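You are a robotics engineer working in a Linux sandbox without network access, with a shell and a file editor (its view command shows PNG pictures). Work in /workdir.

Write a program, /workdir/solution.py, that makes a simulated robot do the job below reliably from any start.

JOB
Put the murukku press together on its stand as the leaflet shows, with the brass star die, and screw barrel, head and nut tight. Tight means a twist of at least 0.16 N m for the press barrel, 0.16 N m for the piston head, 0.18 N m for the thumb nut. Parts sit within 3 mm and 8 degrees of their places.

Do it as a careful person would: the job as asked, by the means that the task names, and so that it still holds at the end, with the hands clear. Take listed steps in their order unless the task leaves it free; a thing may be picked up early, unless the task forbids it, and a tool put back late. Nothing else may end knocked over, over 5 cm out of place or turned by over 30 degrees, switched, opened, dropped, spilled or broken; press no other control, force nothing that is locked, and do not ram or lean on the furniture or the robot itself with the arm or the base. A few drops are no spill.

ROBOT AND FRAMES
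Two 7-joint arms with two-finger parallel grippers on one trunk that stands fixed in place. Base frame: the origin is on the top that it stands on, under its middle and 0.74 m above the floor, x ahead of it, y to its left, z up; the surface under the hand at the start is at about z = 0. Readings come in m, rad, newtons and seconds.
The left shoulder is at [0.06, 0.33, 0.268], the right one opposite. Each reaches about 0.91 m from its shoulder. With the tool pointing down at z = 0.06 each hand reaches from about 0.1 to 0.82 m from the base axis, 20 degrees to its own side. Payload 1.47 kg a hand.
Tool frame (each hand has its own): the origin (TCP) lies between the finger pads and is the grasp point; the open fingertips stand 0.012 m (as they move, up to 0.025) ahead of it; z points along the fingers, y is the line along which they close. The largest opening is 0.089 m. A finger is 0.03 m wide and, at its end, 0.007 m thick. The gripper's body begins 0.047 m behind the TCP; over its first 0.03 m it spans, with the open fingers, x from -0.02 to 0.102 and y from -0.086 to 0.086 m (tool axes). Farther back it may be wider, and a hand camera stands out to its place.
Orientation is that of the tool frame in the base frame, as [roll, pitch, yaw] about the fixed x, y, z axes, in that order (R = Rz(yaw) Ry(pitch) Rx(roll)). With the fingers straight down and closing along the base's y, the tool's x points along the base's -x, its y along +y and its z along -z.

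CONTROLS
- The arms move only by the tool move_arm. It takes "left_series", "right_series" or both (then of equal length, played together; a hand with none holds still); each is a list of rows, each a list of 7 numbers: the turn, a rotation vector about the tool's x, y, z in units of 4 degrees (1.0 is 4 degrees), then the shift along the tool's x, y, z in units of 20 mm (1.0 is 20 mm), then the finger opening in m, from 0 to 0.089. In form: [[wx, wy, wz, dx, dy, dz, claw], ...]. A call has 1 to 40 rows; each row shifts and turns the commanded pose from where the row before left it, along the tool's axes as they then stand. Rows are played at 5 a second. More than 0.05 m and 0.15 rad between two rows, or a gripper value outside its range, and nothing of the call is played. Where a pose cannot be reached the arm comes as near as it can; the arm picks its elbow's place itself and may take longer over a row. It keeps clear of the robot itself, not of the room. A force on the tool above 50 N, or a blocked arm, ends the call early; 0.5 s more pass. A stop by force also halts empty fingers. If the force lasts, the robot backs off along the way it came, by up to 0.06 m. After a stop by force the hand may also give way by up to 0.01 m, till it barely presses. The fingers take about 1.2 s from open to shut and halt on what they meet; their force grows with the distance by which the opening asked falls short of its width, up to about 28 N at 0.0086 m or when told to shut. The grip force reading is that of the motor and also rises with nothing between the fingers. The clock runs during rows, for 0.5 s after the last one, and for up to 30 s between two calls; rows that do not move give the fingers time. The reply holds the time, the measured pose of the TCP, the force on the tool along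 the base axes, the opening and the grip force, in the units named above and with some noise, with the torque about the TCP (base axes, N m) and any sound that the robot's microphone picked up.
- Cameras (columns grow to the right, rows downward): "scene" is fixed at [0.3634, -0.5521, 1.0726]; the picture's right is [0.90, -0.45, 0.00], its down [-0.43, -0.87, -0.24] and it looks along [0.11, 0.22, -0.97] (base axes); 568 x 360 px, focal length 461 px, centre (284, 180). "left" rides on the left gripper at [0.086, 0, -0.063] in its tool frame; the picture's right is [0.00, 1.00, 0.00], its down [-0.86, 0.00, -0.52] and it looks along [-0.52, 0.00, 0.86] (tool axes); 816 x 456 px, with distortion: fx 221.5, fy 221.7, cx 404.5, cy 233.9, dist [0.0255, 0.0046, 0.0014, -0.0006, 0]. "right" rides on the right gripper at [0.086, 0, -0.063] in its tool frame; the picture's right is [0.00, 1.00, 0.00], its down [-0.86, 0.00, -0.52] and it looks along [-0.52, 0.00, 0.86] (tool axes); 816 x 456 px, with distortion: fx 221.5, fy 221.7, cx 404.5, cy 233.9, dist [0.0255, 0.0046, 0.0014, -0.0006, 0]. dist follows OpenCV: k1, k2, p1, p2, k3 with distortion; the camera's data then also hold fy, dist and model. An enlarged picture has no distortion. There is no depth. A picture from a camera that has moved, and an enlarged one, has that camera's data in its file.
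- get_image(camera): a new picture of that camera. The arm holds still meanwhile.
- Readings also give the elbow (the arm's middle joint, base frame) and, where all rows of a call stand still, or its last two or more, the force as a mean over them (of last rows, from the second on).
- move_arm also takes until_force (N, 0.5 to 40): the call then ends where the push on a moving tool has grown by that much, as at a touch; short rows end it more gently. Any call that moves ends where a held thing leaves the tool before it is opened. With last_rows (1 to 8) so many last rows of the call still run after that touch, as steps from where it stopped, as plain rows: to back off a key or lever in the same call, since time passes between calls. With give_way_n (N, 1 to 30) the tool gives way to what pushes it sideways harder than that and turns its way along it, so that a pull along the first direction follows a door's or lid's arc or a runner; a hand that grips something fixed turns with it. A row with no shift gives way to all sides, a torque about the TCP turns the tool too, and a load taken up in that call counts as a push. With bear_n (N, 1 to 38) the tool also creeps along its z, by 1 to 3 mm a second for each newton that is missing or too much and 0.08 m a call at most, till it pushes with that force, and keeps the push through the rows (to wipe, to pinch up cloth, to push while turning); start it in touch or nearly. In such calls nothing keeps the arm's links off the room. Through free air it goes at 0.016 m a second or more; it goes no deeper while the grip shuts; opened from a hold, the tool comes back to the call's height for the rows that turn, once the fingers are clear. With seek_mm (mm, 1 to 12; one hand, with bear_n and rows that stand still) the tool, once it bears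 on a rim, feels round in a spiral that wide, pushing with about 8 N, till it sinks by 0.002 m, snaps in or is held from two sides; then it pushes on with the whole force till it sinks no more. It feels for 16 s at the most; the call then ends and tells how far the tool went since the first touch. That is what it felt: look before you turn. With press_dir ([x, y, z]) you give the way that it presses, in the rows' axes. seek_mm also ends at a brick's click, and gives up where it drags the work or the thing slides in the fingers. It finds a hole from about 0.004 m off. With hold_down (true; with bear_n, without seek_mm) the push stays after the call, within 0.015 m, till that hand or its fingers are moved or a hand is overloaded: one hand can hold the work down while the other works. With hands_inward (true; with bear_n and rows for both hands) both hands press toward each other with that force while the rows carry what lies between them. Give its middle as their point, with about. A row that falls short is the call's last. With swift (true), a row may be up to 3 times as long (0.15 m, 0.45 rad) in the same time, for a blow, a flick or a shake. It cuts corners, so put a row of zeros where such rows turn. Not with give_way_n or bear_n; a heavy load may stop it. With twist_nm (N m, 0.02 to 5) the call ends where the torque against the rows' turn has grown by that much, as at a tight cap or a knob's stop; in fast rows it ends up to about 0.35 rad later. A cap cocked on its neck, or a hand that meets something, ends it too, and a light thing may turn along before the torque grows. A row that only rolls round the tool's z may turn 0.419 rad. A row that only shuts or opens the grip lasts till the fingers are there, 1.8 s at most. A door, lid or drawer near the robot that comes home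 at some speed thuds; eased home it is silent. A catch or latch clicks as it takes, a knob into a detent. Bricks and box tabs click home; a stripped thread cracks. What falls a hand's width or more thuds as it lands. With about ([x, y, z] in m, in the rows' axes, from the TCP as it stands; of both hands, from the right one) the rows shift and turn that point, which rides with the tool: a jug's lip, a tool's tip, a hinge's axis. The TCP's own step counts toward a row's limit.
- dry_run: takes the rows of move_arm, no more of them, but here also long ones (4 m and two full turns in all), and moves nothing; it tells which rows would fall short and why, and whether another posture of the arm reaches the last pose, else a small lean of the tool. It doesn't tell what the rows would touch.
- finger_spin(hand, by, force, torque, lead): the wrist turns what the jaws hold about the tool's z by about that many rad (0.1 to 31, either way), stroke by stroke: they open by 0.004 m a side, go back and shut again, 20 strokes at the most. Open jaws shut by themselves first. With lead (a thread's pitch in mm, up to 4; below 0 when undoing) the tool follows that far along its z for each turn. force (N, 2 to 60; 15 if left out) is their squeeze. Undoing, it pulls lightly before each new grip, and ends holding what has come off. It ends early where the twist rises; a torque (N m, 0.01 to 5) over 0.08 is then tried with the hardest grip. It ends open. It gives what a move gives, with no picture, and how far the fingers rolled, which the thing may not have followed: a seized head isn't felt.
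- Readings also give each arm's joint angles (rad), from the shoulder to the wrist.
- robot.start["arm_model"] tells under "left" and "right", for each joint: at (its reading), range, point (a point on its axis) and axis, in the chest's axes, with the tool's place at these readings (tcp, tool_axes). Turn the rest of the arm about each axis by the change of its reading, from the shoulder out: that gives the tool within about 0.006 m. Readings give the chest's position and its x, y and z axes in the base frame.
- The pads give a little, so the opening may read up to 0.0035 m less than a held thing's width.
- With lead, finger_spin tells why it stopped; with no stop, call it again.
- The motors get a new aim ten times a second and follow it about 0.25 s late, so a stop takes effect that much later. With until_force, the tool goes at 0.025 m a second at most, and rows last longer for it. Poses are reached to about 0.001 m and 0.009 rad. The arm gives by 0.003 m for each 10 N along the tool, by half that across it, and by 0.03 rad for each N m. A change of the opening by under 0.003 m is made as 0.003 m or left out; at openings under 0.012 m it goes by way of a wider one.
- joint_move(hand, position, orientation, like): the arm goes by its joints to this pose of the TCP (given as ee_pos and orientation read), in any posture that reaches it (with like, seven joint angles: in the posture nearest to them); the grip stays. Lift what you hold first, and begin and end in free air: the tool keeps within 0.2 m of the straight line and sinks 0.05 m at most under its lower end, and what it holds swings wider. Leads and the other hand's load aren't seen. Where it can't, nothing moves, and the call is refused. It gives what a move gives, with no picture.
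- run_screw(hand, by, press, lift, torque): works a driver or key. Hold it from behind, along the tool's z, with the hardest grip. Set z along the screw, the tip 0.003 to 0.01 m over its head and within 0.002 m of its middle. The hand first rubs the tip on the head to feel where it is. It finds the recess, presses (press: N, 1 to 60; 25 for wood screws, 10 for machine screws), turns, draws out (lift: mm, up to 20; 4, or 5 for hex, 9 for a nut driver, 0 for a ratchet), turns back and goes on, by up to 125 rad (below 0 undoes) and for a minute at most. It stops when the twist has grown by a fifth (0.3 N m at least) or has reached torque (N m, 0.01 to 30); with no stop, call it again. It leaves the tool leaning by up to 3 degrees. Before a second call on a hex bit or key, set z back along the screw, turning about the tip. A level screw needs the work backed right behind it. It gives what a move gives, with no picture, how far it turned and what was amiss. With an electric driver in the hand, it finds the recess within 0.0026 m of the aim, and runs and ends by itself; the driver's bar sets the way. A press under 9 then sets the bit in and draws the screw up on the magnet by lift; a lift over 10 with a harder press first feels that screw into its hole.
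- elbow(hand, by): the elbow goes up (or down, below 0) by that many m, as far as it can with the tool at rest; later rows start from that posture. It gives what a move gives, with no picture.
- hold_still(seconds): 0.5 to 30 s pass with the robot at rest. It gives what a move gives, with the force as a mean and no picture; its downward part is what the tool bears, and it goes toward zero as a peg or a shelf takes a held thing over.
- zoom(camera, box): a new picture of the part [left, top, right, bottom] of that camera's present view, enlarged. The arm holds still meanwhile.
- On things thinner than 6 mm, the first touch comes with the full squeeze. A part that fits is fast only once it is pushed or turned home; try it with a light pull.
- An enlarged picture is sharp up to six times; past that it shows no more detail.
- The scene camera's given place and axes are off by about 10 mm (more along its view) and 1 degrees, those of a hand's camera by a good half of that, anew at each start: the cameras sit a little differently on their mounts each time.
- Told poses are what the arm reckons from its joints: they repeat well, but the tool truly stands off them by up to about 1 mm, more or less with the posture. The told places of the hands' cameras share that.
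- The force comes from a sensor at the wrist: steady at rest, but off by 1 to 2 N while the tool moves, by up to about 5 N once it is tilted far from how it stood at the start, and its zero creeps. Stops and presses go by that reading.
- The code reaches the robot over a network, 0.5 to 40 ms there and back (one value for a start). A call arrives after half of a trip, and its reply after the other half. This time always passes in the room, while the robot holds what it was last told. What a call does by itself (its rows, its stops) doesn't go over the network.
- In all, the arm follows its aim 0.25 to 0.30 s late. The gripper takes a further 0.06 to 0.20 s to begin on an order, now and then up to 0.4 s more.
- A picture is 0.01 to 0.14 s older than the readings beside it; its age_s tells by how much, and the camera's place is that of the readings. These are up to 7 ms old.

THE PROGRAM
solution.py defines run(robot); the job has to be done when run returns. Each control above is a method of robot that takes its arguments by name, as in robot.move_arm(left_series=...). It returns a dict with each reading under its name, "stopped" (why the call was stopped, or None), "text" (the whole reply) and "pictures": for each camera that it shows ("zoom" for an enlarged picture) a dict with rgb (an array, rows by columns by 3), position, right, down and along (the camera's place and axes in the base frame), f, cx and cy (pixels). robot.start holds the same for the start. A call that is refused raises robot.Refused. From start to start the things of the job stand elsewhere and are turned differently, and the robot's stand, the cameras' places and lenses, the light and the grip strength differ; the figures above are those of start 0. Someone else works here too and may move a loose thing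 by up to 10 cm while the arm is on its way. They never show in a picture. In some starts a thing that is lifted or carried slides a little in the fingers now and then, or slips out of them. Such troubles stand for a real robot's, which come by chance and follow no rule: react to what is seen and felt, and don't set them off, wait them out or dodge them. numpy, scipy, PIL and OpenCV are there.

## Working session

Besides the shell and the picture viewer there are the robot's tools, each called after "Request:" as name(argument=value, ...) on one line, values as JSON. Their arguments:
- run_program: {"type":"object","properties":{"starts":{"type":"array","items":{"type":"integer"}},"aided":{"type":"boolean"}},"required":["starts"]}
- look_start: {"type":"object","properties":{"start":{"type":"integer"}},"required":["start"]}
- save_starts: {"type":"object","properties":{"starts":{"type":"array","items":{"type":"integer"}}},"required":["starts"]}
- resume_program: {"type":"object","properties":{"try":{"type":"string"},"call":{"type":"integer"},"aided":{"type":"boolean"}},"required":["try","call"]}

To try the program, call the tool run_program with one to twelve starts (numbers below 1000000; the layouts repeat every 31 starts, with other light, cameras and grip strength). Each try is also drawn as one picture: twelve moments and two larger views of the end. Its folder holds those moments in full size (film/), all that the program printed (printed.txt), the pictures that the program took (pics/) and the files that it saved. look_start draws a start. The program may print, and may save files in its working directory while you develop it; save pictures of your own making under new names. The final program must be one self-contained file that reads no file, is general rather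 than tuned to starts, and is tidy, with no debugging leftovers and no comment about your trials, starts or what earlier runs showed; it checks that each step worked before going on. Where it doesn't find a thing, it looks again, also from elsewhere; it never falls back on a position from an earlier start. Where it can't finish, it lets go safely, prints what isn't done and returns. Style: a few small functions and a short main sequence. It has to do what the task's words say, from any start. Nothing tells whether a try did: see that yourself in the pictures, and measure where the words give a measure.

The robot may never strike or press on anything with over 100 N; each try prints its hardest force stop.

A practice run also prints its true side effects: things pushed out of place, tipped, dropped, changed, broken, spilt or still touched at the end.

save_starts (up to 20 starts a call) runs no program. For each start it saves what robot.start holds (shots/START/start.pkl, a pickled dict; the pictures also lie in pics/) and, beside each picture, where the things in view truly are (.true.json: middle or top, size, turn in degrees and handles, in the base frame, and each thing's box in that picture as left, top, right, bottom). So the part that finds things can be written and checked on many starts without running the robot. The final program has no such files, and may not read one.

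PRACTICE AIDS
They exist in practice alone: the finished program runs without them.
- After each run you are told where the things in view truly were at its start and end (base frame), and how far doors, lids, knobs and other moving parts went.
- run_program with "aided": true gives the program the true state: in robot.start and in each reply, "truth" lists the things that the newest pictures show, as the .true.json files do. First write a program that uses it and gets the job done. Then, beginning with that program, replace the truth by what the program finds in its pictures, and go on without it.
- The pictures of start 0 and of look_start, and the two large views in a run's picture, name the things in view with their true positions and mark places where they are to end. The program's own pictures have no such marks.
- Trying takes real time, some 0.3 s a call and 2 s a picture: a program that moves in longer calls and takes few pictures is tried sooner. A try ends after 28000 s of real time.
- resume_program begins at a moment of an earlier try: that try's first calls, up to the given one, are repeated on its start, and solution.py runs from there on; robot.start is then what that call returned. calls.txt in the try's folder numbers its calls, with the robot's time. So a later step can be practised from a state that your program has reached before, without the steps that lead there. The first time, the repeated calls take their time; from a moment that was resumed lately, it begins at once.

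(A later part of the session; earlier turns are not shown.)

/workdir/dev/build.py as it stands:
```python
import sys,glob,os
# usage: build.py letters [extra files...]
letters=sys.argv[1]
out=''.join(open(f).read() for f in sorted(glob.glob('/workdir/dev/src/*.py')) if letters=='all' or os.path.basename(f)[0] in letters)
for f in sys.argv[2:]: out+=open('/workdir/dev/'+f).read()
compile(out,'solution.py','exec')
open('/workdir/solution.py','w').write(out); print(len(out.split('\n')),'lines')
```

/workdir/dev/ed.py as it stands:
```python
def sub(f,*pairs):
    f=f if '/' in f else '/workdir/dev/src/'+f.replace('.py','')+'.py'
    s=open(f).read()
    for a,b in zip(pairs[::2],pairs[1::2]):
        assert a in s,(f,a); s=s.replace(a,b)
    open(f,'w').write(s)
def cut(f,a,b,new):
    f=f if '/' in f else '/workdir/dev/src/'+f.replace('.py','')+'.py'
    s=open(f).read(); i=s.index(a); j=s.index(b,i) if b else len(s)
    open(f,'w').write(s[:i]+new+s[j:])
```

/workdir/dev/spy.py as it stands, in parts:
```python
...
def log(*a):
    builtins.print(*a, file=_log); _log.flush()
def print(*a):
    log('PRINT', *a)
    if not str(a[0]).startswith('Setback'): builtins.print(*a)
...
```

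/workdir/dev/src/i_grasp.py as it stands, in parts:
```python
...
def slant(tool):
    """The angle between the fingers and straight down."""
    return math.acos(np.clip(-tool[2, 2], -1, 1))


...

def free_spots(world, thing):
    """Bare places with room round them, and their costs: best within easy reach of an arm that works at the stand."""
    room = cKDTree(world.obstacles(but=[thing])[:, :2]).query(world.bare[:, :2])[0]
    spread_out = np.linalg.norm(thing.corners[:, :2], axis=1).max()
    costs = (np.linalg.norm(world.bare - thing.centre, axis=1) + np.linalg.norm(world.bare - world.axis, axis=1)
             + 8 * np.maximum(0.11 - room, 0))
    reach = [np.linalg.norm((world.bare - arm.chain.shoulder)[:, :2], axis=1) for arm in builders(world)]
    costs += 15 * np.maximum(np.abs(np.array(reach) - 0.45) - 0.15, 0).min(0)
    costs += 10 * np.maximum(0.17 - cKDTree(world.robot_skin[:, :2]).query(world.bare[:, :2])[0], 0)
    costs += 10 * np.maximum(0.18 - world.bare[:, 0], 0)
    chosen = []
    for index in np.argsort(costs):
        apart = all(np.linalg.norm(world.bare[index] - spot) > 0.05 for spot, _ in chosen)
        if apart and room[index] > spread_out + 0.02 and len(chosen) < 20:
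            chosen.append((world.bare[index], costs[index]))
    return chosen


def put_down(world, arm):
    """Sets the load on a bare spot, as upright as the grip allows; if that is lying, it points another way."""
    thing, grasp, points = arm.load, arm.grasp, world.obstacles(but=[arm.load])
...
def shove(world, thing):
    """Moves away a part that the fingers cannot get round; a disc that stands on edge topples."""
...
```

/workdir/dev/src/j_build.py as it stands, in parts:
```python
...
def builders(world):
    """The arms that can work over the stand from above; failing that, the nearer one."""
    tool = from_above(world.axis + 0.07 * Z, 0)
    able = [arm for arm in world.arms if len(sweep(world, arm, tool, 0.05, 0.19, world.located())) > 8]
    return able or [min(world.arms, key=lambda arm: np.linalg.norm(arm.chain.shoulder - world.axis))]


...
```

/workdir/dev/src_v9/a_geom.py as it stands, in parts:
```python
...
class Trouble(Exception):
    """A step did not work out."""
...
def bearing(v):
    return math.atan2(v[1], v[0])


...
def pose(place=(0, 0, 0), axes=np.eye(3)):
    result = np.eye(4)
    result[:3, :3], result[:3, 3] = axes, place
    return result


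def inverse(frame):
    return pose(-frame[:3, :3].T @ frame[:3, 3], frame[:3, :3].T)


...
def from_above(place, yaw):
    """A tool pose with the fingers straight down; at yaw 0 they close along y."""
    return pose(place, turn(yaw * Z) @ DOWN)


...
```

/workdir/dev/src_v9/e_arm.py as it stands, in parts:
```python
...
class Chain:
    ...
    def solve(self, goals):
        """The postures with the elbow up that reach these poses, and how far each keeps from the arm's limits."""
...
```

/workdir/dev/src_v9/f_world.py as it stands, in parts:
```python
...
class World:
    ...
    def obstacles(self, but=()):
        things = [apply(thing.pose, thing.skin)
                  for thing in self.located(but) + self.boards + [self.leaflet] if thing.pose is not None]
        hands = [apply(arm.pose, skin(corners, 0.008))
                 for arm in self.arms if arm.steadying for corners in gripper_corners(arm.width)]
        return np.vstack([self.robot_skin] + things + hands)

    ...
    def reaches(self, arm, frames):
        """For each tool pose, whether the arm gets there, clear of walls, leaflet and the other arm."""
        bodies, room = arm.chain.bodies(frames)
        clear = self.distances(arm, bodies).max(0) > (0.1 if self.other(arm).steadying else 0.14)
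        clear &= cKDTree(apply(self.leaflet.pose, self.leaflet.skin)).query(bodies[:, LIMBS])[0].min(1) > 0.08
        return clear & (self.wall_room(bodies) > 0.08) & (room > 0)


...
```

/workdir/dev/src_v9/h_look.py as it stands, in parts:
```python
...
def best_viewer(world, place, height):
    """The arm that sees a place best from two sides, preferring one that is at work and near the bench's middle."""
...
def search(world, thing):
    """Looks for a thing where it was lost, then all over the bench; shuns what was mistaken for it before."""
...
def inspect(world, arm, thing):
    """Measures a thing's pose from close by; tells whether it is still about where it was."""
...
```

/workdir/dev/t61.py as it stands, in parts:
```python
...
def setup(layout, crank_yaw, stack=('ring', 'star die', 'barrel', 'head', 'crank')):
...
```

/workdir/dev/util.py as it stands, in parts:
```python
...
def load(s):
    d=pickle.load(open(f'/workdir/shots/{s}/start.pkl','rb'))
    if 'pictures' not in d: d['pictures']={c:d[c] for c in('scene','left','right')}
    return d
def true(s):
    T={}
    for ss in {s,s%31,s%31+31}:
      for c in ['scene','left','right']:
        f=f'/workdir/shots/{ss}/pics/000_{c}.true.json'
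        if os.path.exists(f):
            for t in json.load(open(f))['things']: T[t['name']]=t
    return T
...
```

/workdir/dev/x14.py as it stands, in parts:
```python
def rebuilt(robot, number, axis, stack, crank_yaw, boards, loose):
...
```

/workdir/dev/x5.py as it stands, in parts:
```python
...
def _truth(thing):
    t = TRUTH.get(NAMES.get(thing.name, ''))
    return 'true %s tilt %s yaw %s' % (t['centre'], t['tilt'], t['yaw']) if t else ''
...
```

```bash
cd /workdir; ls shots/237 shots/237/pics; python - <<'E'
import json,glob
seen={}
for f in glob.glob('shots/237/pics/*.true.json'):
    d=json.load(open(f))
    print(f, type(d))
    for t in (d if isinstance(d,list) else d.get('things',[])):
        print('  ',{k:v for k,v in t.items() if k not in('box',)})
    break
E
cat dev/spy.py dev/x5.py; ls runs/061_start237/pics | head -80 | tr '\n' ' '
```

```text
shots/237:
pics
start.pkl

shots/237/pics:
000_left.json
000_left.png
000_left.true.json
000_right.json
000_right.png
000_right.true.json
000_scene.json
000_scene.png
000_scene.true.json
shots/237/pics/000_scene.true.json <class 'dict'>
   {'name': 'press stand', 'centre': [0.314, 0.121, 0.011], 'size': [0.116, 0.116, 0.022], 'yaw': 150.0, 'tilt': 0, 'foot_top_z': [0.0, 0.022]}
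   {'name': 'die ring', 'centre': [0.515, 0.338, 0.02], 'size': [0.058, 0.058, 0.016], 'yaw': 141.0, 'tilt': 0, 'foot_top_z': [0.012, 0.028]}
   {'name': 'star die', 'centre': [0.519, 0.425, 0.022], 'size': [0.049, 0.049, 0.002], 'yaw': -163.0, 'tilt': 0, 'foot_top_z': [0.021, 0.024]}
   {'name': 'crank', 'centre': [0.13, -0.085, 0.035], 'size': [0.083, 0.021, 0.046], 'yaw': -144.0, 'tilt': 0, 'foot_top_z': [0.012, 0.058]}
   {'name': 'washer', 'centre': [0.081, -0.067, 0.023], 'size': [0.022, 0.021, 0.003], 'yaw': -135.0, 'tilt': 0, 'foot_top_z': [0.021, 0.024]}
   {'name': 'press barrel', 'centre': [0.629, 0.342, 0.037], 'size': [0.05, 0.05, 0.095], 'yaw': -21.0, 'tilt': 90, 'foot_top_z': [0.012, 0.062]}
   {'name': 'piston head', 'centre': [0.264, -0.068, 0.04], 'size': [0.058, 0.058, 0.131], 'yaw': -153.0, 'tilt': 84, 'foot_top_z': [0.004, 0.076]}
   {'name': 'thumb nut', 'centre': [0.126, -0.183, 0.019], 'size': [0.028, 0.028, 0.014], 'yaw': -105.0, 'tilt': 0, 'foot_top_z': [0.012, 0.026]}
   {'name': 'murukku press leaflet', 'centre': [0.534, -0.01, 0.133], 'size': [0.42, 0.193, 0.265], 'yaw': -135.0, 'tilt': 0, 'foot_top_z': [0.0, 0.265]}
   {'name': 'ribbon die', 'centre': [0.443, 0.401, 0.022], 'size': [0.049, 0.049, 0.002], 'yaw': -163.0, 'tilt': 0, 'foot_top_z': [0.021, 0.024]}
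   {'name': 'die board', 'centre': [0.534, 0.377, 0.011], 'size': [0.25, 0.2, 0.021], 'yaw': -163.0, 'tilt': 0, 'foot_top_z': [0.0, 0.021]}
   {'name': 'sev die', 'centre': [0.596, 0.449, 0.022], 'size': [0.049, 0.049, 0.002], 'yaw': -163.0, 'tilt': 0, 'foot_top_z': [0.021, 0.024]}
   {'name': 'crank board', 'centre': [0.162, -0.064, 0.011], 'size': [0.22, 0.2, 0.021], 'yaw': -135.0, 'tilt': 0, 'foot_top_z': [0.0, 0.021]}


# ---- development harness
import builtins, time as _time, pickle as _pickle
np.set_printoptions(precision=4, suppress=True, linewidth=200)
_log = open('log.txt', 'w')
def log(*a):
    builtins.print(*a, file=_log); _log.flush()
def print(*a):
    log('PRINT', *a)
    if not str(a[0]).startswith('Setback'): builtins.print(*a)
NAMES = {'stand':'press stand','ring':'die ring','star die':'star die','barrel':'press barrel','head':'piston head','crank':'crank','washer':'washer','nut':'thumb nut','steel die':'sev die','copper die':'ribbon die','leaflet':'murukku press leaflet'}
TRUTH = {}
class Spy:
    def __init__(s, robot):
        s._r, s.start, s.Refused, s.n = robot, robot.start, robot.Refused, 0
        s.pics = 0; s.last = 'right'
        for t in robot.start.get('truth', []): TRUTH[t['name']] = t
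    def __getattr__(s, name):
        def call(**k):
            t0 = _time.time(); s.n += 1
            try: r = getattr(s._r, name)(**k)
            except s._r.Refused as e:
                log('  #%d %s REFUSED %s' % (s.n, name, e)); raise
            for t in r.get('truth', []): TRUTH[t['name']] = t
            side = k.get('hand') or k.get('camera') or ('left' if 'left_series' in k else 'right' if 'right_series' in k else None)
            opts = {a.replace('left_series', 'n').replace('right_series', 'n'): (len(b) if 'series' in a else np.round(b, 4).tolist() if isinstance(b, (float, list)) else b) for a, b in k.items() if a not in ('hand', 'camera')}
            extra = [l for l in r['text'].split('\n') if l and not l.startswith(('left_', 'right_', 'chest', 'time', 'truth'))]
            if name in ('zoom', 'get_image'):
                s.pics += 1; log('  #%d %s %s pic%d' % (s.n, name, side, s.pics))
            elif name == 'dry_run':
                if 'would fall short' in r['text']: log('  #%d dry %s %.300s' % (s.n, side, r['text'].replace('\n', ' ')))
            else:
                side = side or getattr(s, 'last', 'right'); s.last = side
                o = r[side + '_orientation']; R = Rotation.from_euler('xyz', o).as_matrix()
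                log('  #%d %s %s %s t=%.0f p=%s tilt=%.1f yaw=%.0f f=%s tq=%s w=%.4f g=%.0f q=%s %s' % (s.n, name[:6], side[0], opts, r['time'], np.array(r[side + '_ee_pos']), np.degrees(np.arccos(min(1, -R[2, 2]))), np.degrees(np.arctan2(-R[1, 1] * 0 - R[0, 1], R[1, 1])), np.round(r[side + '_ft_force'], 1), np.round(r[side + '_torque'], 2), r[side + '_gripper_width'], r[side + '_gripper_force'], np.round(r[side + '_joint angles'], 1), ' | '.join(e for e in extra if 'joints allow' not in e).replace('the force on the tool changed by as much as was asked','FORCE')[:700]))
            return r
        return call
def tell(*names):
    for n in names:
        t = TRUTH.get(NAMES.get(n, n))
        if t: log('   TRUTH', n, t['centre'], 'yaw', t['yaw'], 'tilt', t['tilt'], t['foot_top_z'], {k: v for k, v in t.items() if k not in ('name', 'centre', 'yaw', 'tilt', 'foot_top_z', 'size', 'box')} or '')

SHOTS = []; TAG = ['']
def _wrap(name):
    plain = getattr(Arm, name)
    def call(self, *a):
        view = plain(self, *a)
        SHOTS.append(dict(n=self.robot.n, kind='zoom' if name == 'zoom' else self.side, side=self.side, tag=TAG[0], pose=self.pose, width=self.width, args=a[:2], error=self.eye.error,
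                          load=self.load and self.load.name, hold=self.grasp and self.grasp.hold, truth={k: dict(v) for k, v in TRUTH.items()}))
        _pickle.dump(SHOTS, open('shots.pkl', 'wb'))
        return view
    setattr(Arm, name, call)
_wrap('zoom'); _wrap('look')
def tagged(*names):
    for name in names:
        def wrapper(*a, _f=globals()[name], _n=name, **k):
            old = TAG[0]; TAG[0] = ' '.join([_n] + [x.name for x in a if isinstance(x, Thing)]); log('>', TAG[0], *[x.side for x in a if isinstance(x, Arm)])
            try: return _f(*a, **k)
            except Trouble as e: log('< TROUBLE in', TAG[0], ':', e); raise
            finally: TAG[0] = old
        globals()[name] = wrapper

import copy as _copy, os as _os, traceback as _tb
RESUME = None
def _truth(thing):
    t = TRUTH.get(NAMES.get(thing.name, ''))
    return 'true %s tilt %s yaw %s' % (t['centre'], t['tilt'], t['yaw']) if t else ''
def _after(name, show):
    f = globals()[name]
    def w(*a, **k):
        r = f(*a, **k); log('  =', name, show(r, *a)); return r
    globals()[name] = w
def _where(thing): return 'lost' if thing.pose is None else '%s tilt %.1f' % (thing.centre, tilt_of(thing.pose))
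_after('identify', lambda r, w, t, *a: '%s %s %s %s' % (t.name, r, _where(t), _truth(t)))
_after('inspect', lambda r, w, a, t: '%s %s %s %s' % (t.name, r, _where(t), _truth(t)))
_after('gauge_stack', lambda r, w, a: '%s stand %s %s | %s' % (w.axis, w.stack[0].pose[:2, 3], _truth(w.stack[0]), _truth(w.stack[-1])))
_after('choose_plan', lambda r, w, t, f: '%s %s %s' % (t.name, r[0] and r[0].side, r[1]))
_after('look_in_hand', lambda r, a: '%s %s slid %s %s %s' % (a.load.name, r, change(a.load.pose, a.pose @ a.grasp.hold), apply(a.pose @ a.grasp.hold, a.load.middle), _truth(a.load)))
_after('feel_top', lambda r, w, e: '%.4f expected %.4f' % (r, e))
_after('foot_height', lambda r, a: '%.4f' % r)
_after('fit_mounting', lambda r, e, *a: '%.2f %s' % (r, change(np.eye(4), e.error)))
_fit = fit
def fit(thing, start, views, *a, **k):
    r = _fit(thing, start, views, *a, **k)
    import sys
    who = sys._getframe(1).f_code.co_name
    if who in ('last_look', 'look_in_hand', 'check_press', 'fit_stack'): log('    fit', who, thing.name, '%.2f' % r[1], change(start, r[0]))
    return r
tagged('spot_on_press', 'shove', 'coax_die', 'survey', 'calibrate', 'inspect', 'search', 'gauge_stack', 'pick', 'put_down', 'look_in_hand', 'check_press', 'last_look', 'seat', 'feel_top', 'run_down', 'tighten_under_palm', 'tighten_nut', 'stop_steadying', 'recover', 'withdraw')
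def _state(world):
    return dict(things={n: (t.pose, t.lost_at) for n, t in world.things.items()}, stack=[t.name for t in world.stack], gauged=world.gauged_by and world.gauged_by.side,
                boards=[b.pose for b in world.boards], leaflet=world.leaflet.pose, walls=world.walls, bare=world.bare, truth=TRUTH,
                arms=[dict(aim=a.aim, claw=a.claw, posts=a.posts, eye=vars(a.eye)) for a in world.arms])
def _restore(world, s):
    for n, (p, m) in s['things'].items(): world.things[n].pose = p
    world.stack = [world.things[n] for n in s['stack']]; world.gauged_by = next((a for a in world.arms if a.side == s['gauged']), None)
    for b, p in zip(world.boards, s['boards']): b.pose = p
    world.leaflet.pose, world.walls, world.bare = s['leaflet'], s['walls'], s['bare']; TRUTH.update(s['truth'])
    for a, d in zip(world.arms, s['arms']): a.aim, a.claw, a.posts = d['aim'], d['claw'], d['posts']; vars(a.eye).update(d['eye'])
_persist, _run, CK = persist, run, {}
def persist(world, action, *a, **k):
    robot = world.arms[0].robot
    if action is stand_up: CK[-1] = (robot.n, _copy.deepcopy(_state(world))); _pickle.dump(CK, open('ck.pkl', 'wb')); log('==== STEP -1 call', robot.n)
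    elif action.__name__ != 'wrapper' and a and isinstance(a[0], Thing):
        step = [i for i, s in enumerate(STEPS) if s[0] is action and s[1] == a[0].name][0]
        log('==== STEP', step, STEPS[step][2], 'call', robot.n, 'real %.0f cpu %.0f' % (_time.time() - T0, _time.process_time()))
        CK[step] = (robot.n, _copy.deepcopy(_state(world))); _pickle.dump(CK, open('ck.pkl', 'wb'))
    return _persist(world, action, *a, **k)
def run(robot):
    global T0
    T0 = _time.time(); robot = Spy(robot)
    try:
        if not RESUME:
            _pickle.dump({k: v for k, v in robot.start.items()}, open('start.pkl', 'wb')); _run(robot)
        else:
            d, first, last = RESUME; robot.n, s = _pickle.load(open(d + '/ck.pkl', 'rb'))[first]
            robot.start = _pickle.load(open(d + '/start.pkl', 'rb')); _pickle.dump(robot.start, open('start.pkl', 'wb'))
            world = World(robot); r = robot.hold_still(seconds=0.5)
            for a in world.arms: a.read(r)
            _restore(world, s)
            if first < 0: persist(world, stand_up, world.things['barrel'], tries=3); first = 0
            for action, name, _ in STEPS[first:last]:
                if not persist(world, action, world.things[name]): print('FAILED', name); break
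            else:
                if last >= len(STEPS): persist(world, withdraw, tries=2)
    except Exception:
        log(_tb.format_exc()); builtins.print(_tb.format_exc()[-600:])
    log('END real %.0f cpu %.0f' % (_time.time() - T0, _time.process_time()))
000_left.json 000_left.png 000_right.json 000_right.png 000_scene.json 000_scene.png 007_zoom.json 007_zoom.png 013_zoom.json 013_zoom.png 018_zoom.json 018_zoom.png 024_zoom.json 024_zoom.png 030_zoom.json 030_zoom.png 038_zoom.json 038_zoom.png 049_zoom.json 049_zoom.png 057_zoom.json 057_zoom.png 062_zoom.json 062_zoom.png 069_zoom.json 069_zoom.png 074_zoom.json 074_zoom.png 081_zoom.json 081_zoom.png 087_zoom.json 087_zoom.png 093_zoom.json 093_zoom.png 099_zoom.json 099_zoom.png 1001_zoom.json 1001_zoom.png 1007_zoom.json 1007_zoom.png 1012_zoom.json 1012_zoom.png 1017_zoom.json 1017_zoom.png 1022_zoom.json 1022_zoom.png 1033_zoom.json 1033_zoom.png 1034_zoom.json 1034_zoom.png 1050_zoom.json 1050_zoom.png 1054_zoom.json 1054_zoom.png 1058_zoom.json 1058_zoom.png 1068_zoom.json 1068_zoom.png 1089_zoom.json 1089_zoom.png 1096_zoom.json 1096_zoom.png 1107_zoom.json 1107_zoom.png 1118_zoom.json 1118_zoom.png 1125_zoom.json 1125_zoom.png 112_zoom.json 112_zoom.png 1135_zoom.json 1135_zoom.png 1143_zoom.json 1143_zoom.png 1147_zoom.json 1147_zoom.png 1152_zoom.json 1152_zoom.png 1156_zoom.json 1156_zoom.png 
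```

View /workdir/runs/061_start237/film.png

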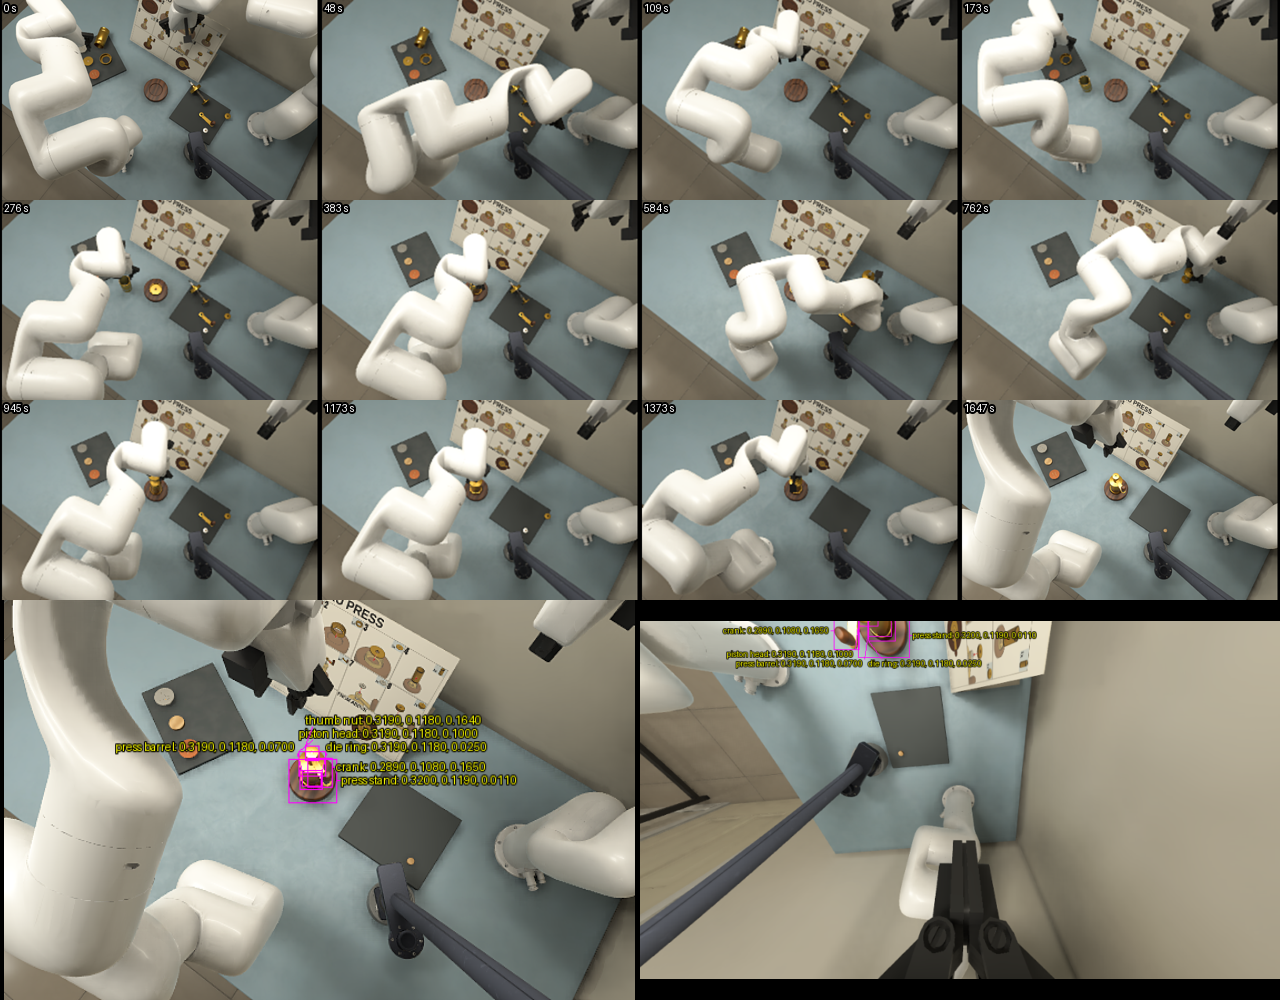

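```bash
cd /workdir; cat runs/061_start237/pics/429_zoom.json | tr -d '\n ' | cut -c1-600; echo; for n in 514 600 685; do ls runs/061_start237/pics | grep -E "^[4-9][0-9][0-9]_zoom.json" | tr '\n' ' '; break; done; cat dev/src/b_parts.py | sed -n 1,77p; cat dev/mock.py | head -70
```

```text
{"position":[0.4147,0.0112,0.1121],"right":[0.4542,-0.8903,0.0338],"down":[-0.3794,-0.159,0.9114],"along":[-0.8061,-0.4267,-0.41],"f":458.9,"cx":398.7,"cy":230.5,"age_s":0.019}

402_zoom.json 420_zoom.json 425_zoom.json 429_zoom.json 439_zoom.json 450_zoom.json 455_zoom.json 459_zoom.json 467_zoom.json 474_zoom.json 539_zoom.json 547_zoom.json 553_zoom.json 561_zoom.json 625_zoom.json 634_zoom.json 641_zoom.json 648_zoom.json 715_zoom.json 723_zoom.json 729_zoom.json 734_zoom.json 799_zoom.json 808_zoom.json 815_zoom.json 821_zoom.json 885_zoom.json 894_zoom.json 900_zoom.json 906_zoom.json 916_zoom.json 917_zoom.json 

# ---------------------------------------------------------------- the things

class Thing:
    """Convex pieces, each with its colour, round an upright z axis that starts at the foot.

    A waist is a round stretch to take it by: its x, its z, its width, and how far the fingertips go past it, in mm.
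    A flat is the same for a stretch that is taken by its upper and lower face.
    The rests are the angles about x, in degrees, at which it can lie. A two-way thing is the same upside down.
    """

    def __init__(self, name, pieces, waists=(), rests=(0,), hole=(), flats=(), two_way=False, spacing=3.5 * MM):
        self.name, self.pieces, self.rests, self.hole, self.two_way = name, pieces, rests, hole, two_way
        self.waists, self.flats = MM * np.array(waists), MM * np.array(flats)
        self.colours = [colour for colour in ("brass", "wood") if colour in dict(pieces)] or [pieces[0][0]]
        self.corners = np.vstack([points for _, points in pieces])
        self.skin = np.vstack([skin(points, spacing) for _, points in pieces])
        self.middle = (self.corners.min(0) + self.corners.max(0)) / 2
        self.radius = np.linalg.norm(self.corners - self.middle, axis=1).max()
        self.height = self.corners[:, 2].max()
        self.thin, self.tall = self.height < 5 * MM, self.height > 0.05
        self.pose, self.lost_at, self.mirages = None, None, []
        self.turns, self.grazed, self.missed = 0.0, 0, 0

    @property
    def centre(self):
        return apply(self.pose, self.middle)

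    @property
    def top(self):
        return apply(self.pose, self.corners)[:, 2].max()

    def flipped(self):
        return self.pose @ pose(self.height * Z, turn(math.pi * X))

    def on_edge(self, frame):
        return bool(self.thin and abs(frame[2, 2]) < 0.3)

    def like_poses(self):
        return [self.pose, self.flipped()] if self.two_way else [self.pose]

    def lose(self):
        self.lost_at, self.pose = self.centre, None


def make_things():
    disc = lathe((24.5, 0), (24.5, 2.4))
    lever = MM * np.vstack([box([0], (-7, 7), (0.5, 4.2)), box([66], (-8.5, 8.5), (0.5, 4.2))])
    things = [
        Thing("stand", [("wood", lathe((58, 16), (58, 19.6), (57.3, 21.3), (55.6, 22))),
                        ("shade", lathe((58, 0), (58, 16)))]),
        Thing("barrel", [("brass", lathe((24.5, 0), (24.5, 95)))], [(0, z, 50, 9) for z in (78, 47, 17)], (0, 90)),
        Thing("ring", [("brass", lathe((29, 0), (29, 16)))], [(0, 11, 58, 4)], (0, 90, 180),
              [lathe((18, 0)), lathe((18, 3)), lathe((25.5, 16))]),
        Thing("head", [("brass", lathe((20, 0), (21.8, 2), (21.8, 6))), ("brass", lathe((8, 6), (8, 13))),
                       ("steel", lathe((6, 13), (6, 102))), ("brass", lathe((29, 71.5), (29, 87))),
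                       ("brass", lathe((10, 87), (9, 97))), ("steel", lathe((8, 102), (8, 107))),
                       ("steel", MM * box((-4, 4), (-4, 4), (107, 118))), ("steel", lathe((3, 118), (3, 131)))],
              [(0, 79.5, 58, 8)], (0, 84, 120)),
        Thing("star die", [("brass", disc)], [(0, 1.2, 49, 4.7)], (0, 90), two_way=True),
        Thing("crank", [("brass", lathe((10.5, 0), (10.5, 12))), ("brass", lever),
                        ("wood", lathe((8, 4.2), (10, 30), (9.5, 40), (7, 46), x=63))],
              [(0, 7.5, 21, 5), (63, 31, 20, 9)], (0, 35, -35, 90, -90), flats=[(0, 6, 12, 5), (32, 2.3, 3.7, 5)]),
        Thing("nut", [("brass", lathe((8, 0), (8, 4.5))), ("brass", lathe((14, 4.5), (14, 14)))],
              [(0, 9.5, 28, 5)], (0, 50, 90, 180)),
        Thing("copper die", [("wood", disc)]),
        Thing("steel die", [("dull steel", disc)]),
        Thing("washer", [("steel", lathe((11, 2.6), (11, 3))), ("shade", lathe((11, 0), (11, 2.6)))],
              [(0, 1.5, 22, 4.5)], (0, 90), two_way=True),
    ]
    return {thing.name: thing for thing in things}


LEVELS = (0.0, 0.012, 0.021)
BOARDS = [MM * box((-half, half), (-100, 100), (0, 12)) for half in (125, 110)]
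LEAFLET = MM * np.vstack([box((-210, 210), (-97, 97), [0]), box((-210, 210), (43, 97), [265])])
"""Kinematic stand-in for the robot: no physics, no pictures."""
from util import *
class Mock:
    class Refused(Exception): pass
    def __init__(s, g, start):
        s.g=g; s.start=load(start); s.t=0; s.calls=0; s.pics=0; s.dry=0; s.dryfail=0
        R=g['Rotation']; chest=g['pose'](s.start['chest position'],np.transpose(s.start['chest axes']))
        s.ch={k:g['Chain'](s.start['arm_model'][k],chest) for k in('left','right')}
        s.P={k:g['pose'](s.start[k+'_ee_pos'],R.from_euler('xyz',s.start[k+'_orientation']).as_matrix()) for k in s.ch}
        s.q={k:np.array(s.start[k+'_joint angles']) for k in s.ch}; s.w={k:0.089 for k in s.ch}
        s.mount={k:g['inverse'](s.P[k])@g['pose'](p['position'],np.c_[p['right'],p['down'],p['along']]) for k,p in s.start['pictures'].items() if k in s.ch}
        s.held={}; s.track=[]
    def ik(s,side,q,G):
        g=s.g; ch=s.ch[side]; q=q.copy()
        for _ in range(30):
            F,pv,ax=ch.forward(q[None]); F,pv,ax=F[0],pv[0],ax[0]
            m=np.r_[G[:3,3]-F[:3,3],0.2*g['turn_vector'](G[:3,:3]@F[:3,:3].T)]
            if np.linalg.norm(m)<2e-4: return q,True
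            J=np.c_[np.cross(ax,F[:3,3]-pv),0.2*ax]; W=J*np.array([1,1,.2,1,.5,1,1])[:,None]
            st=W@np.linalg.solve(J.T@W+2e-4*np.eye(6),m)
            N=np.eye(7)-W@np.linalg.solve(J.T@W+2e-4*np.eye(6),J.T)
            q=np.clip(q+st/max(1,abs(st).max()/.4)+N@(np.array([0,0,-.15,0,0,0,0])*q),ch.limits[:,0]+.02,ch.limits[:,1]-.02)
        return q,np.linalg.norm(m)<2e-3
    def body(s,side,q,P):
        pv=s.ch[side].forward(q[None])[1][0]
        return np.vstack([np.linspace(pv[1],pv[3],6),np.linspace(pv[3],pv[5],6),np.linspace(P[:3,3],s.g['apply'](P,[0,0,-.3]),6)])
    def sim(s,side,rows,long=False):
        g=s.g; P=s.P[side].copy(); q=s.q[side]; why=None; o='left' if side=='right' else 'right'; B=s.body(o,s.q[o],s.P[o]); path=[]
        if not 1<=len(rows)<=40: raise s.Refused('rows %d'%len(rows))
        for i,r in enumerate(rows):
            w=np.radians(4)*np.array(r[:3]); d=0.02*np.array(r[3:6])
            if not long and (np.linalg.norm(d)>.05 or (np.linalg.norm(w)>.15 and (np.linalg.norm(w[:2])>1e-3 or abs(w[2])>.419))): raise s.Refused('long row')
            n=int(max(1,np.ceil(np.linalg.norm(d)/.05),np.ceil(np.linalg.norm(w)/.3)))
            for k in range(1,n+1):
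                Q=P@g['pose'](d*k/n,g['turn'](w*k/n)); q,ok=s.ik(side,q,Q)
                if not ok: why=why or 'limits row %d q=%s'%(i,q.round(1))
                A=s.body(side,q,Q)
                if np.linalg.norm(A[:,None]-B,axis=2).min()<0.06: why=why or 'other arm'
                path.append((Q,q))
            P=Q
        return P,q,why,path
    def reply(s,**k):
        r=dict(stopped=None,text='',time=s.t,pictures={})
        for a in s.ch:
            r.update({a+'_ee_pos':s.P[a][:3,3].copy(),a+'_orientation':s.g['Rotation'].from_matrix(s.P[a][:3,:3]).as_euler('xyz'),a+'_joint angles':s.q[a],a+'_gripper_width':s.w[a],a+'_gripper_force':0,a+'_ft_force':np.zeros(3),a+'_torque':np.zeros(3),a+'_elbow':s.ch[a].forward(s.q[a][None])[1][0,3]})
        r.update(k); s.calls+=1; return r
    def move_arm(s,**k):
        side='left' if 'left_series' in k else 'right'; rows=k[side+'_series']
        P,q,why,path=s.sim(side,rows)
        if why: print('   MOCK falls short',side,why,P[:3,3])
        s.track+=[(side,)+p for p in path]
        s.P[side],s.q[side]=P,q; s.w[side]=max(rows[-1][6],s.held.get(side,0)); s.t+=.2*len(rows)+.5
        return s.reply()
    def dry_run(s,**k):
        side='left' if 'left_series' in k else 'right'; why=s.sim(side,k[side+'_series'],True)[2]; s.dry+=1; s.dryfail+=bool(why)
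        return s.reply(text='would fall short '+why if why else 'ok')
    def elbow(s,hand,by): print('elbow',hand,by); return s.reply()
    def hold_still(s,seconds): s.t+=seconds; return s.reply()
    def pic(s,camera):
        p=dict(s.start['pictures'][camera]); s.pics+=1; p['rgb']=p['rgb'][:8,:8]; p.pop('dist',0)
        if camera in s.ch:
            C=s.P[camera]@s.mount[camera]; p.update(position=C[:3,3],right=C[:3,0],down=C[:3,1],along=C[:3,2])
        return p
    def get_image(s,camera): return s.reply(pictures={camera:s.pic(camera)})
    def zoom(s,camera,box): return s.reply(pictures={'zoom':s.pic(camera)})
```

```bash
cd /workdir/dev; cat > t63.py <<'E'
from t61 import *
import json
g, T, robot, w = setup(237, 0, ('ring', 'star die', 'barrel')); G = type('G', (), g)
arm = w.arms[0]
for n in (459, 467, 474, 539, 553, 561, 648, 734, 821, 900, 906, 916):
    p = json.load(open('/workdir/runs/061_start237/pics/%d_zoom.json' % n))
    C = G.pose(p['position'], np.c_[p['right'], p['down'], p['along']]) @ G.inverse(arm.mount)
    q, room = arm.chain.solve(C[None])
    print(n, C[:3, 3].round(3), 'slant %.0f yaw %.0f' % (np.degrees(G.slant(C)), np.degrees(G.bearing(C[:3, 0]))), 'reach %.3f' % np.linalg.norm((C[:3, 3] - arm.chain.shoulder)[:2]), q.round(2), room.round(2))
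print([ (p[:3,3].round(3)) for p in w.arms[1].posts], w.arms[1].chain.shoulder, arm.chain.shoulder, arm.chain.limits)
E
python t63.py
```

```text
459 [ 0.107 -0.106  0.2  ] slant 1 yaw 150 reach 0.438 [[ 1.47 -0.07 -0.    2.2  -0.01  1.02 -2.2 ]] [0.56]
467 [ 0.337 -0.071  0.201] slant 0 yaw 75 reach 0.488 [[ 0.97  0.09 -0.    2.02 -0.    1.04  2.28]] [0.48]
474 [ 0.302 -0.218  0.163] slant 0 yaw -99 reach 0.599 [[ 1.16  0.49 -0.    1.57 -0.    1.08 -0.58]] [1.27]
539 [ 0.297 -0.216  0.134] slant 0 yaw -105 reach 0.595 [[ 1.16  0.51  0.    1.63  0.    1.01 -0.67]] [1.25]
553 [ 0.337 -0.07   0.201] slant 0 yaw 75 reach 0.486 [[ 0.97  0.08 -0.    2.02 -0.01  1.04  2.28]] [0.47]
561 [ 0.3   -0.215  0.164] slant 0 yaw -100 reach 0.595 [[ 1.15  0.47  0.    1.59  0.    1.07 -0.59]] [1.29]
648 [ 0.301 -0.218  0.162] slant 0 yaw -93 reach 0.599 [[ 1.16  0.49  0.    1.57  0.    1.08 -0.46]] [1.27]
734 [ 0.298 -0.216  0.162] slant 0 yaw -92 reach 0.596 [[ 1.16  0.48 -0.    1.59 -0.    1.07 -0.45]] [1.28]
821 [ 0.3   -0.22   0.163] slant 0 yaw -99 reach 0.600 [[ 1.16  0.49  0.    1.56  0.    1.09 -0.56]] [1.27]
900 [ 0.337 -0.069  0.201] slant 0 yaw 75 reach 0.486 [[ 0.97  0.08 -0.    2.03 -0.01  1.03  2.28]] [0.47]
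906 [ 0.299 -0.217  0.162] slant 1 yaw -101 reach 0.597 [[ 1.16  0.48  0.    1.58  0.    1.08 -0.61]] [1.28]
916 [0.32  0.119 0.23 ] slant 0 yaw -45 reach 0.335 [[ 0.68 -0.47 -0.    2.48 -0.    1.12 -0.1 ]] [0.58]
[array([ 0.255, -0.173,  0.55 ])] [ 0.0599 -0.3299  0.2681] [0.0599 0.3301 0.2681] [[-3.0543  3.0543]
 [-2.0246  2.0595]
 [-3.0543  3.0543]
 [-0.0524  3.1591]
 [-3.0543  3.0543]
 [-1.6581  3.1067]
 [-3.0543  3.0543]]
```

```bash
cd /workdir; grep -n "def from_above" -A4 dev/src/a_geom.py; python - <<'E'
import sys; sys.path.insert(0,'dev')
from ed import *
sub('i_grasp','''def free_spots(world, thing):
    """Bare places with room round them, and their costs: best within easy reach of an arm that works at the stand."""
    room = cKDTree(world.obstacles(but=[thing])[:, :2]).query(world.bare[:, :2])[0]
''','''def free_spots(world, thing):
    """Bare places with room round them, and their costs: best within easy reach of an arm that works at the stand."""
    room, arms = cKDTree(world.obstacles(but=[thing])[:, :2]).query(world.bare[:, :2])[0], builders(world)
''','''[:, :2], axis=1) for arm in builders(world)]''','''[:, :2], axis=1) for arm in arms]''',
'''    for index in np.argsort(costs):
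        apart = all(np.linalg.norm(world.bare[index] - spot) > 0.05 for spot, _ in chosen)
        if apart and room[index] > spread_out + 0.02 and len(chosen) < 20:
            chosen.append((world.bare[index], costs[index]))
    return chosen
''','''    for index in np.argsort(costs):
        spot = world.bare[index]
        apart = all(np.linalg.norm(spot - earlier) > 0.05 for earlier, _ in chosen)
        if apart and room[index] > spread_out + 0.02 and len(chosen) < 20:
            overhead = (world.reaches(arm, [from_above(spot + 0.23 * Z, bearing(arm.chain.shoulder - spot))])[0]
                        for arm in arms)
            chosen.append((spot, costs[index] + (not any(overhead))))
    return chosen
''')
E
cd dev; cat > t64.py <<'E'
from t61 import *
for lay in map(int, sys.argv[1:]):
    g, T, robot, w = setup(lay, 0, ('ring', 'star die', 'barrel')); G = type('G', (), g)
    th = w.things['head']; th.pose = G.pose(T['piston head']['centre'][:2] + [0]) if 'piston head' in T else G.pose(w.axis)
    t0 = time.time(); fs = G.free_spots(w, th)
    print(lay, '%.1fs' % (time.time() - t0), [len(a.posts) for a in w.arms], [(tuple(s[:2].round(2)), round(float(c), 2)) for s, c in sorted(fs, key=lambda x: x[1])[:5]], 'first', fs[0][0].round(2), round(float(fs[0][1]), 2))
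E
python t64.py 237 $(seq 0 30) 2>&1 | sed 's/np.float64//g' | cut -c1-230
```

```text
79:def from_above(place, yaw):
80-    """A tool pose with the fingers straight down; at yaw 0 they close along y."""
81-    return pose(place, turn(yaw * Z) @ DOWN)
82-
83-
237 0.9s [7, 1] [(((0.45), (0.16)), 0.67), (((0.32), (0.01)), 0.68), (((0.35), (0.26)), 0.73), (((0.43), (0.11)), 0.79), (((0.41), (0.19)), 0.82)] first [0.45 0.16 0.  ] 0.67
0 1.0s [3, 7] [(((0.43), (-0.37)), 0.4), (((0.38), (-0.35)), 0.43), (((0.43), (-0.42)), 0.46), (((0.6), (-0.24)), 0.51), (((0.48), (-0.34)), 0.55)] first [ 0.43 -0.37  0.  ] 0.4
1 1.1s [7, 1] [(((0.37), (0.07)), 0.41), (((0.42), (0.08)), 0.48), (((0.46), (0.11)), 0.55), (((0.32), (0.09)), 0.55), (((0.38), (0.02)), 0.62)] first [0.37 0.07 0.  ] 0.41
2 1.3s [6, 4] [(((0.29), (-0.17)), 0.31), (((0.32), (-0.21)), 0.32), (((0.32), (-0.13)), 0.33), (((0.33), (-0.08)), 0.4), (((0.36), (-0.31)), 0.41)] first [ 0.29 -0.17  0.  ] 0.31
3 1.2s [7, 4] [(((0.47), (-0.28)), 0.68), (((0.37), (-0.31)), 0.69), (((0.4), (0.11)), 0.69), (((0.43), (-0.3)), 0.7), (((0.47), (-0.23)), 0.79)] first [ 0.47 -0.28  0.  ] 0.68
4 1.2s [6, 6] [(((0.34), (-0.05)), 0.47), (((0.34), (0.0)), 0.57), (((0.34), (0.09)), 0.57), (((0.3), (-0.08)), 0.57), (((0.25), (-0.1)), 0.7)] first [ 0.34 -0.05  0.  ] 0.47
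5 1.3s [5, 7] [(((0.35), (-0.22)), 0.48), (((0.35), (-0.41)), 0.5), (((0.3), (-0.22)), 0.51), (((0.4), (-0.43)), 0.58), (((0.34), (-0.46)), 0.58)] first [ 0.35 -0.22  0.  ] 0.48
6 1.1s [3, 7] [(((0.44), (-0.4)), 0.44), (((0.45), (-0.45)), 0.48), (((0.39), (-0.37)), 0.48), (((0.47), (-0.49)), 0.5), (((0.4), (-0.42)), 0.52)] first [ 0.44 -0.4   0.  ] 0.44
7 0.8s [3, 7] [(((0.41), (-0.46)), 0.53), (((0.57), (-0.28)), 0.59), (((0.45), (-0.49)), 0.65), (((0.38), (-0.43)), 0.7), (((0.54), (-0.32)), 0.71)] first [ 0.41 -0.46  0.  ] 0.53
8 0.6s [3, 7] [(((0.59), (-0.39)), 0.26), (((0.57), (-0.44)), 0.28), (((0.6), (-0.34)), 0.28), (((0.64), (-0.39)), 0.29), (((0.62), (-0.44)), 0.3)] first [ 0.59 -0.39  0.  ] 0.26
9 0.7s [6, 6] [(((0.41), (-0.1)), 0.47), (((0.38), (0.03)), 0.47), (((0.4), (-0.05)), 0.5), (((0.33), (0.07)), 0.52), (((0.28), (0.09)), 0.57)] first [ 0.41 -0.1   0.  ] 0.47
10 0.7s [6, 5] [(((0.37), (0.05)), 0.55), (((0.32), (0.07)), 0.58), (((0.27), (0.07)), 0.6), (((0.42), (-0.16)), 0.62), (((0.36), (0.1)), 0.65)] first [0.37 0.05 0.  ] 0.55
11 1.1s [7, 3] [(((0.48), (0.19)), 0.46), (((0.34), (0.05)), 0.47), (((0.45), (0.14)), 0.54), (((0.42), (0.09)), 0.54), (((0.29), (0.07)), 0.6)] first [0.48 0.19 0.  ] 0.46
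12 1.2s [6, 7] [(((0.26), (-0.16)), 0.44), (((0.24), (-0.11)), 0.47), (((0.25), (-0.06)), 0.52), (((0.29), (-0.2)), 0.53), (((0.27), (-0.01)), 0.54)] first [ 0.26 -0.16  0.  ] 0.44
13 1.1s [6, 7] [(((0.29), (0.1)), 0.41), (((0.32), (-0.12)), 0.42), (((0.24), (0.12)), 0.45), (((0.33), (-0.07)), 0.5), (((0.29), (0.15)), 0.51)] first [0.29 0.1  0.  ] 0.41
14 1.3s [6, 5] [(((0.35), (-0.1)), 0.39), (((0.35), (-0.05)), 0.47), (((0.32), (0.07)), 0.49), (((0.35), (0.0)), 0.51), (((0.26), (0.1)), 0.56)] first [ 0.35 -0.1   0.  ] 0.39
15 1.3s [6, 6] [(((0.34), (-0.06)), 0.42), (((0.35), (-0.01)), 0.46), (((0.34), (0.04)), 0.49), (((0.31), (0.08)), 0.53), (((0.3), (-0.09)), 0.61)] first [ 0.34 -0.06  0.  ] 0.42
16 1.1s [6, 6] [(((0.34), (-0.07)), 0.3), (((0.35), (-0.02)), 0.35), (((0.34), (0.03)), 0.36), (((0.31), (-0.1)), 0.4), (((0.31), (0.07)), 0.46)] first [ 0.34 -0.07  0.  ] 0.3
17 1.1s [7, 4] [(((0.26), (0.07)), 0.35), (((0.36), (0.07)), 0.37), (((0.31), (0.06)), 0.42), (((0.23), (0.12)), 0.54), (((0.39), (0.1)), 0.58)] first [0.26 0.07 0.  ] 0.35
18 1.2s [7, 5] [(((0.39), (0.08)), 0.37), (((0.34), (0.07)), 0.48), (((0.41), (0.13)), 0.51), (((0.25), (0.07)), 0.54), (((0.42), (0.18)), 0.66)] first [0.39 0.08 0.  ] 0.37
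19 1.2s [3, 7] [(((0.64), (-0.41)), 0.39), (((0.64), (-0.46)), 0.41), (((0.59), (-0.48)), 0.43), (((0.62), (-0.52)), 0.45), (((0.54), (-0.5)), 0.48)] first [ 0.64 -0.41  0.  ] 0.39
20 1.1s [7, 3] [(((0.45), (0.16)), 0.66), (((0.33), (0.01)), 0.68), (((0.35), (0.26)), 0.7), (((0.43), (0.11)), 0.77), (((0.41), (0.19)), 0.83)] first [0.45 0.16 0.  ] 0.66
21 1.8s [3, 7] [(((0.37), (-0.4)), 0.36), (((0.39), (-0.44)), 0.4), (((0.43), (-0.47)), 0.47), (((0.41), (-0.37)), 0.53), (((0.46), (-0.51)), 0.54)] first [ 0.37 -0.4   0.  ] 0.36
22 0.9s [6, 7] [(((0.31), (-0.13)), 0.39), (((0.29), (0.11)), 0.51), (((0.26), (-0.14)), 0.54), (((0.24), (0.14)), 0.54), (((0.32), (-0.08)), 0.55)] first [ 0.31 -0.13  0.  ] 0.39
23 1.1s [6, 7] [(((0.34), (-0.06)), 0.46), (((0.34), (-0.01)), 0.51), (((0.32), (0.06)), 0.54), (((0.29), (-0.08)), 0.64), (((0.28), (0.09)), 0.7)] first [ 0.34 -0.06  0.  ] 0.46
24 0.9s [7, 3] [(((0.24), (0.14)), 0.58), (((0.29), (0.13)), 0.76), (((0.45), (0.09)), 0.8), (((0.27), (0.18)), 0.84), (((0.36), (0.09)), 0.85)] first [0.24 0.14 0.  ] 0.58
25 1.0s [6, 6] [(((0.34), (-0.08)), 0.5), (((0.32), (0.06)), 0.52), (((0.34), (-0.01)), 0.54), (((0.28), (0.1)), 0.57), (((0.23), (0.11)), 0.63)] first [ 0.34 -0.08  0.  ] 0.5
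26 1.4s [4, 7] [(((0.56), (-0.25)), 0.42), (((0.42), (-0.37)), 0.43), (((0.36), (-0.36)), 0.49), (((0.53), (-0.28)), 0.53), (((0.49), (-0.32)), 0.54)] first [ 0.56 -0.25  0.  ] 0.42
27 1.4s [3, 7] [(((0.44), (-0.35)), 0.47), (((0.58), (-0.25)), 0.5), (((0.4), (-0.35)), 0.52), (((0.44), (-0.4)), 0.53), (((0.51), (-0.32)), 0.55)] first [ 0.44 -0.35  0.  ] 0.47
28 1.1s [3, 7] [(((0.37), (-0.31)), 0.41), (((0.39), (-0.36)), 0.5), (((0.54), (-0.16)), 0.58), (((0.42), (-0.4)), 0.6), (((0.41), (-0.28)), 0.6)] first [ 0.37 -0.31  0.  ] 0.41
29 0.6s [4, 7] [(((0.44), (-0.4)), 0.49), (((0.46), (-0.09)), 0.65), (((0.6), (-0.2)), 0.65), (((0.49), (-0.37)), 0.67), (((0.41), (-0.37)), 0.67)] first [ 0.44 -0.4   0.  ] 0.49
30 0.6s [3, 7] [(((0.42), (-0.38)), 0.44), (((0.45), (-0.43)), 0.47), (((0.37), (-0.36)), 0.48), (((0.47), (-0.47)), 0.5), (((0.51), (-0.5)), 0.62)] first [ 0.42 -0.38  0.  ] 0.44
```

```bash
cd /workdir; python - <<'E'
import sys; sys.path.insert(0,'dev')
from ed import *
sub('i_grasp','''            chosen.append((spot, costs[index] + (not any(overhead))))
    return chosen
''','''            chosen.append((spot, costs[index] + (not any(overhead))))
    if not chosen:
        raise Trouble(f"there is no bare spot for the {thing.name}")
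    return chosen
''')
E
cat > dev/x15.py <<'E'

_sh = shoves
def shoves(world, thing): return [s for s in _sh(world, thing) if s[2]]
def run(robot):
    w = rebuilt(robot, 239, (0.191, -0.024, 0), ('ring', 'star die', 'barrel', 'head', 'crank'), -115, [(0.256, 0.277, -89), (0.265, -0.33, -90)],
                {'washer': (0.211, -0.098, 0), 'nut': (0.186, -0.321, 0.012), 'copper die': (0.208, 0.196, 0.021), 'steel die': (0.204, 0.356, 0.021)})
    try:
        for name in ('washer', 'washer', 'nut'):
            th = w.things[name]
            if th.pose is None: search(w, th)
            inspect(w, best_viewer(w, th.centre, 0.14), th); a = th.centre
            shove(w, th); search(w, th); builtins.print(name, a, '->', th.centre, _truth(th))
    except Exception: log(_tb.format_exc()); builtins.print(_tb.format_exc()[-600:])
E
python dev/build.py all spy.py x5.py x14.py x15.py
```

```text
2319 lines
```

Request:
resume_program(try="061_start239", call=643, aided=true)

```text
start 239: the program ran to its end; ended at 1294 s after 132 calls; force stops 0; side effects: none; picture: runs/064_start239/film.png
truly, at the start (base frame, m): press stand middle [0.191, -0.025, 0.011], turned 115.0 degrees; die ring middle [0.355, 0.268, 0.02], turned -36.0 degrees; star die middle [0.206, 0.276, 0.022], turned -89.0 degrees; washer middle [0.21, -0.39, 0.023], turned -90.0 degrees; press barrel middle [0.29, 0.379, 0.037], turned -119.0 degrees; piston head middle [0.327, -0.22, 0.03], turned 17.0 degrees; thumb nut middle [0.186, -0.321, 0.019], turned 168.0 degrees; murukku press leaflet middle [0.494, -0.061, 0.133], turned -91.0 degrees; crank board middle [0.265, -0.33, 0.011], turned -90.0 degrees; ribbon die middle [0.208, 0.196, 0.022], turned -89.0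 degrees; die board middle [0.256, 0.277, 0.011], turned -89.0 degrees; sev die middle [0.204, 0.356, 0.022], turned -89.0 degrees
truly, at the end (base frame, m): 
washer [ 0.21   -0.0983  0.0015] -> [ 0.1958 -0.1266  0.0015] true [0.196, -0.126, 0.002] tilt 180 yaw 126.0
washer [ 0.1955 -0.1262  0.0015] -> [ 0.2273 -0.147   0.0015] true [0.227, -0.147, 0.002] tilt 180 yaw 127.0
nut [ 0.1852 -0.3226  0.019 ] -> [ 0.1794 -0.3158  0.019 ] true [0.186, -0.321, 0.019] tilt 0 yaw 168.0
```

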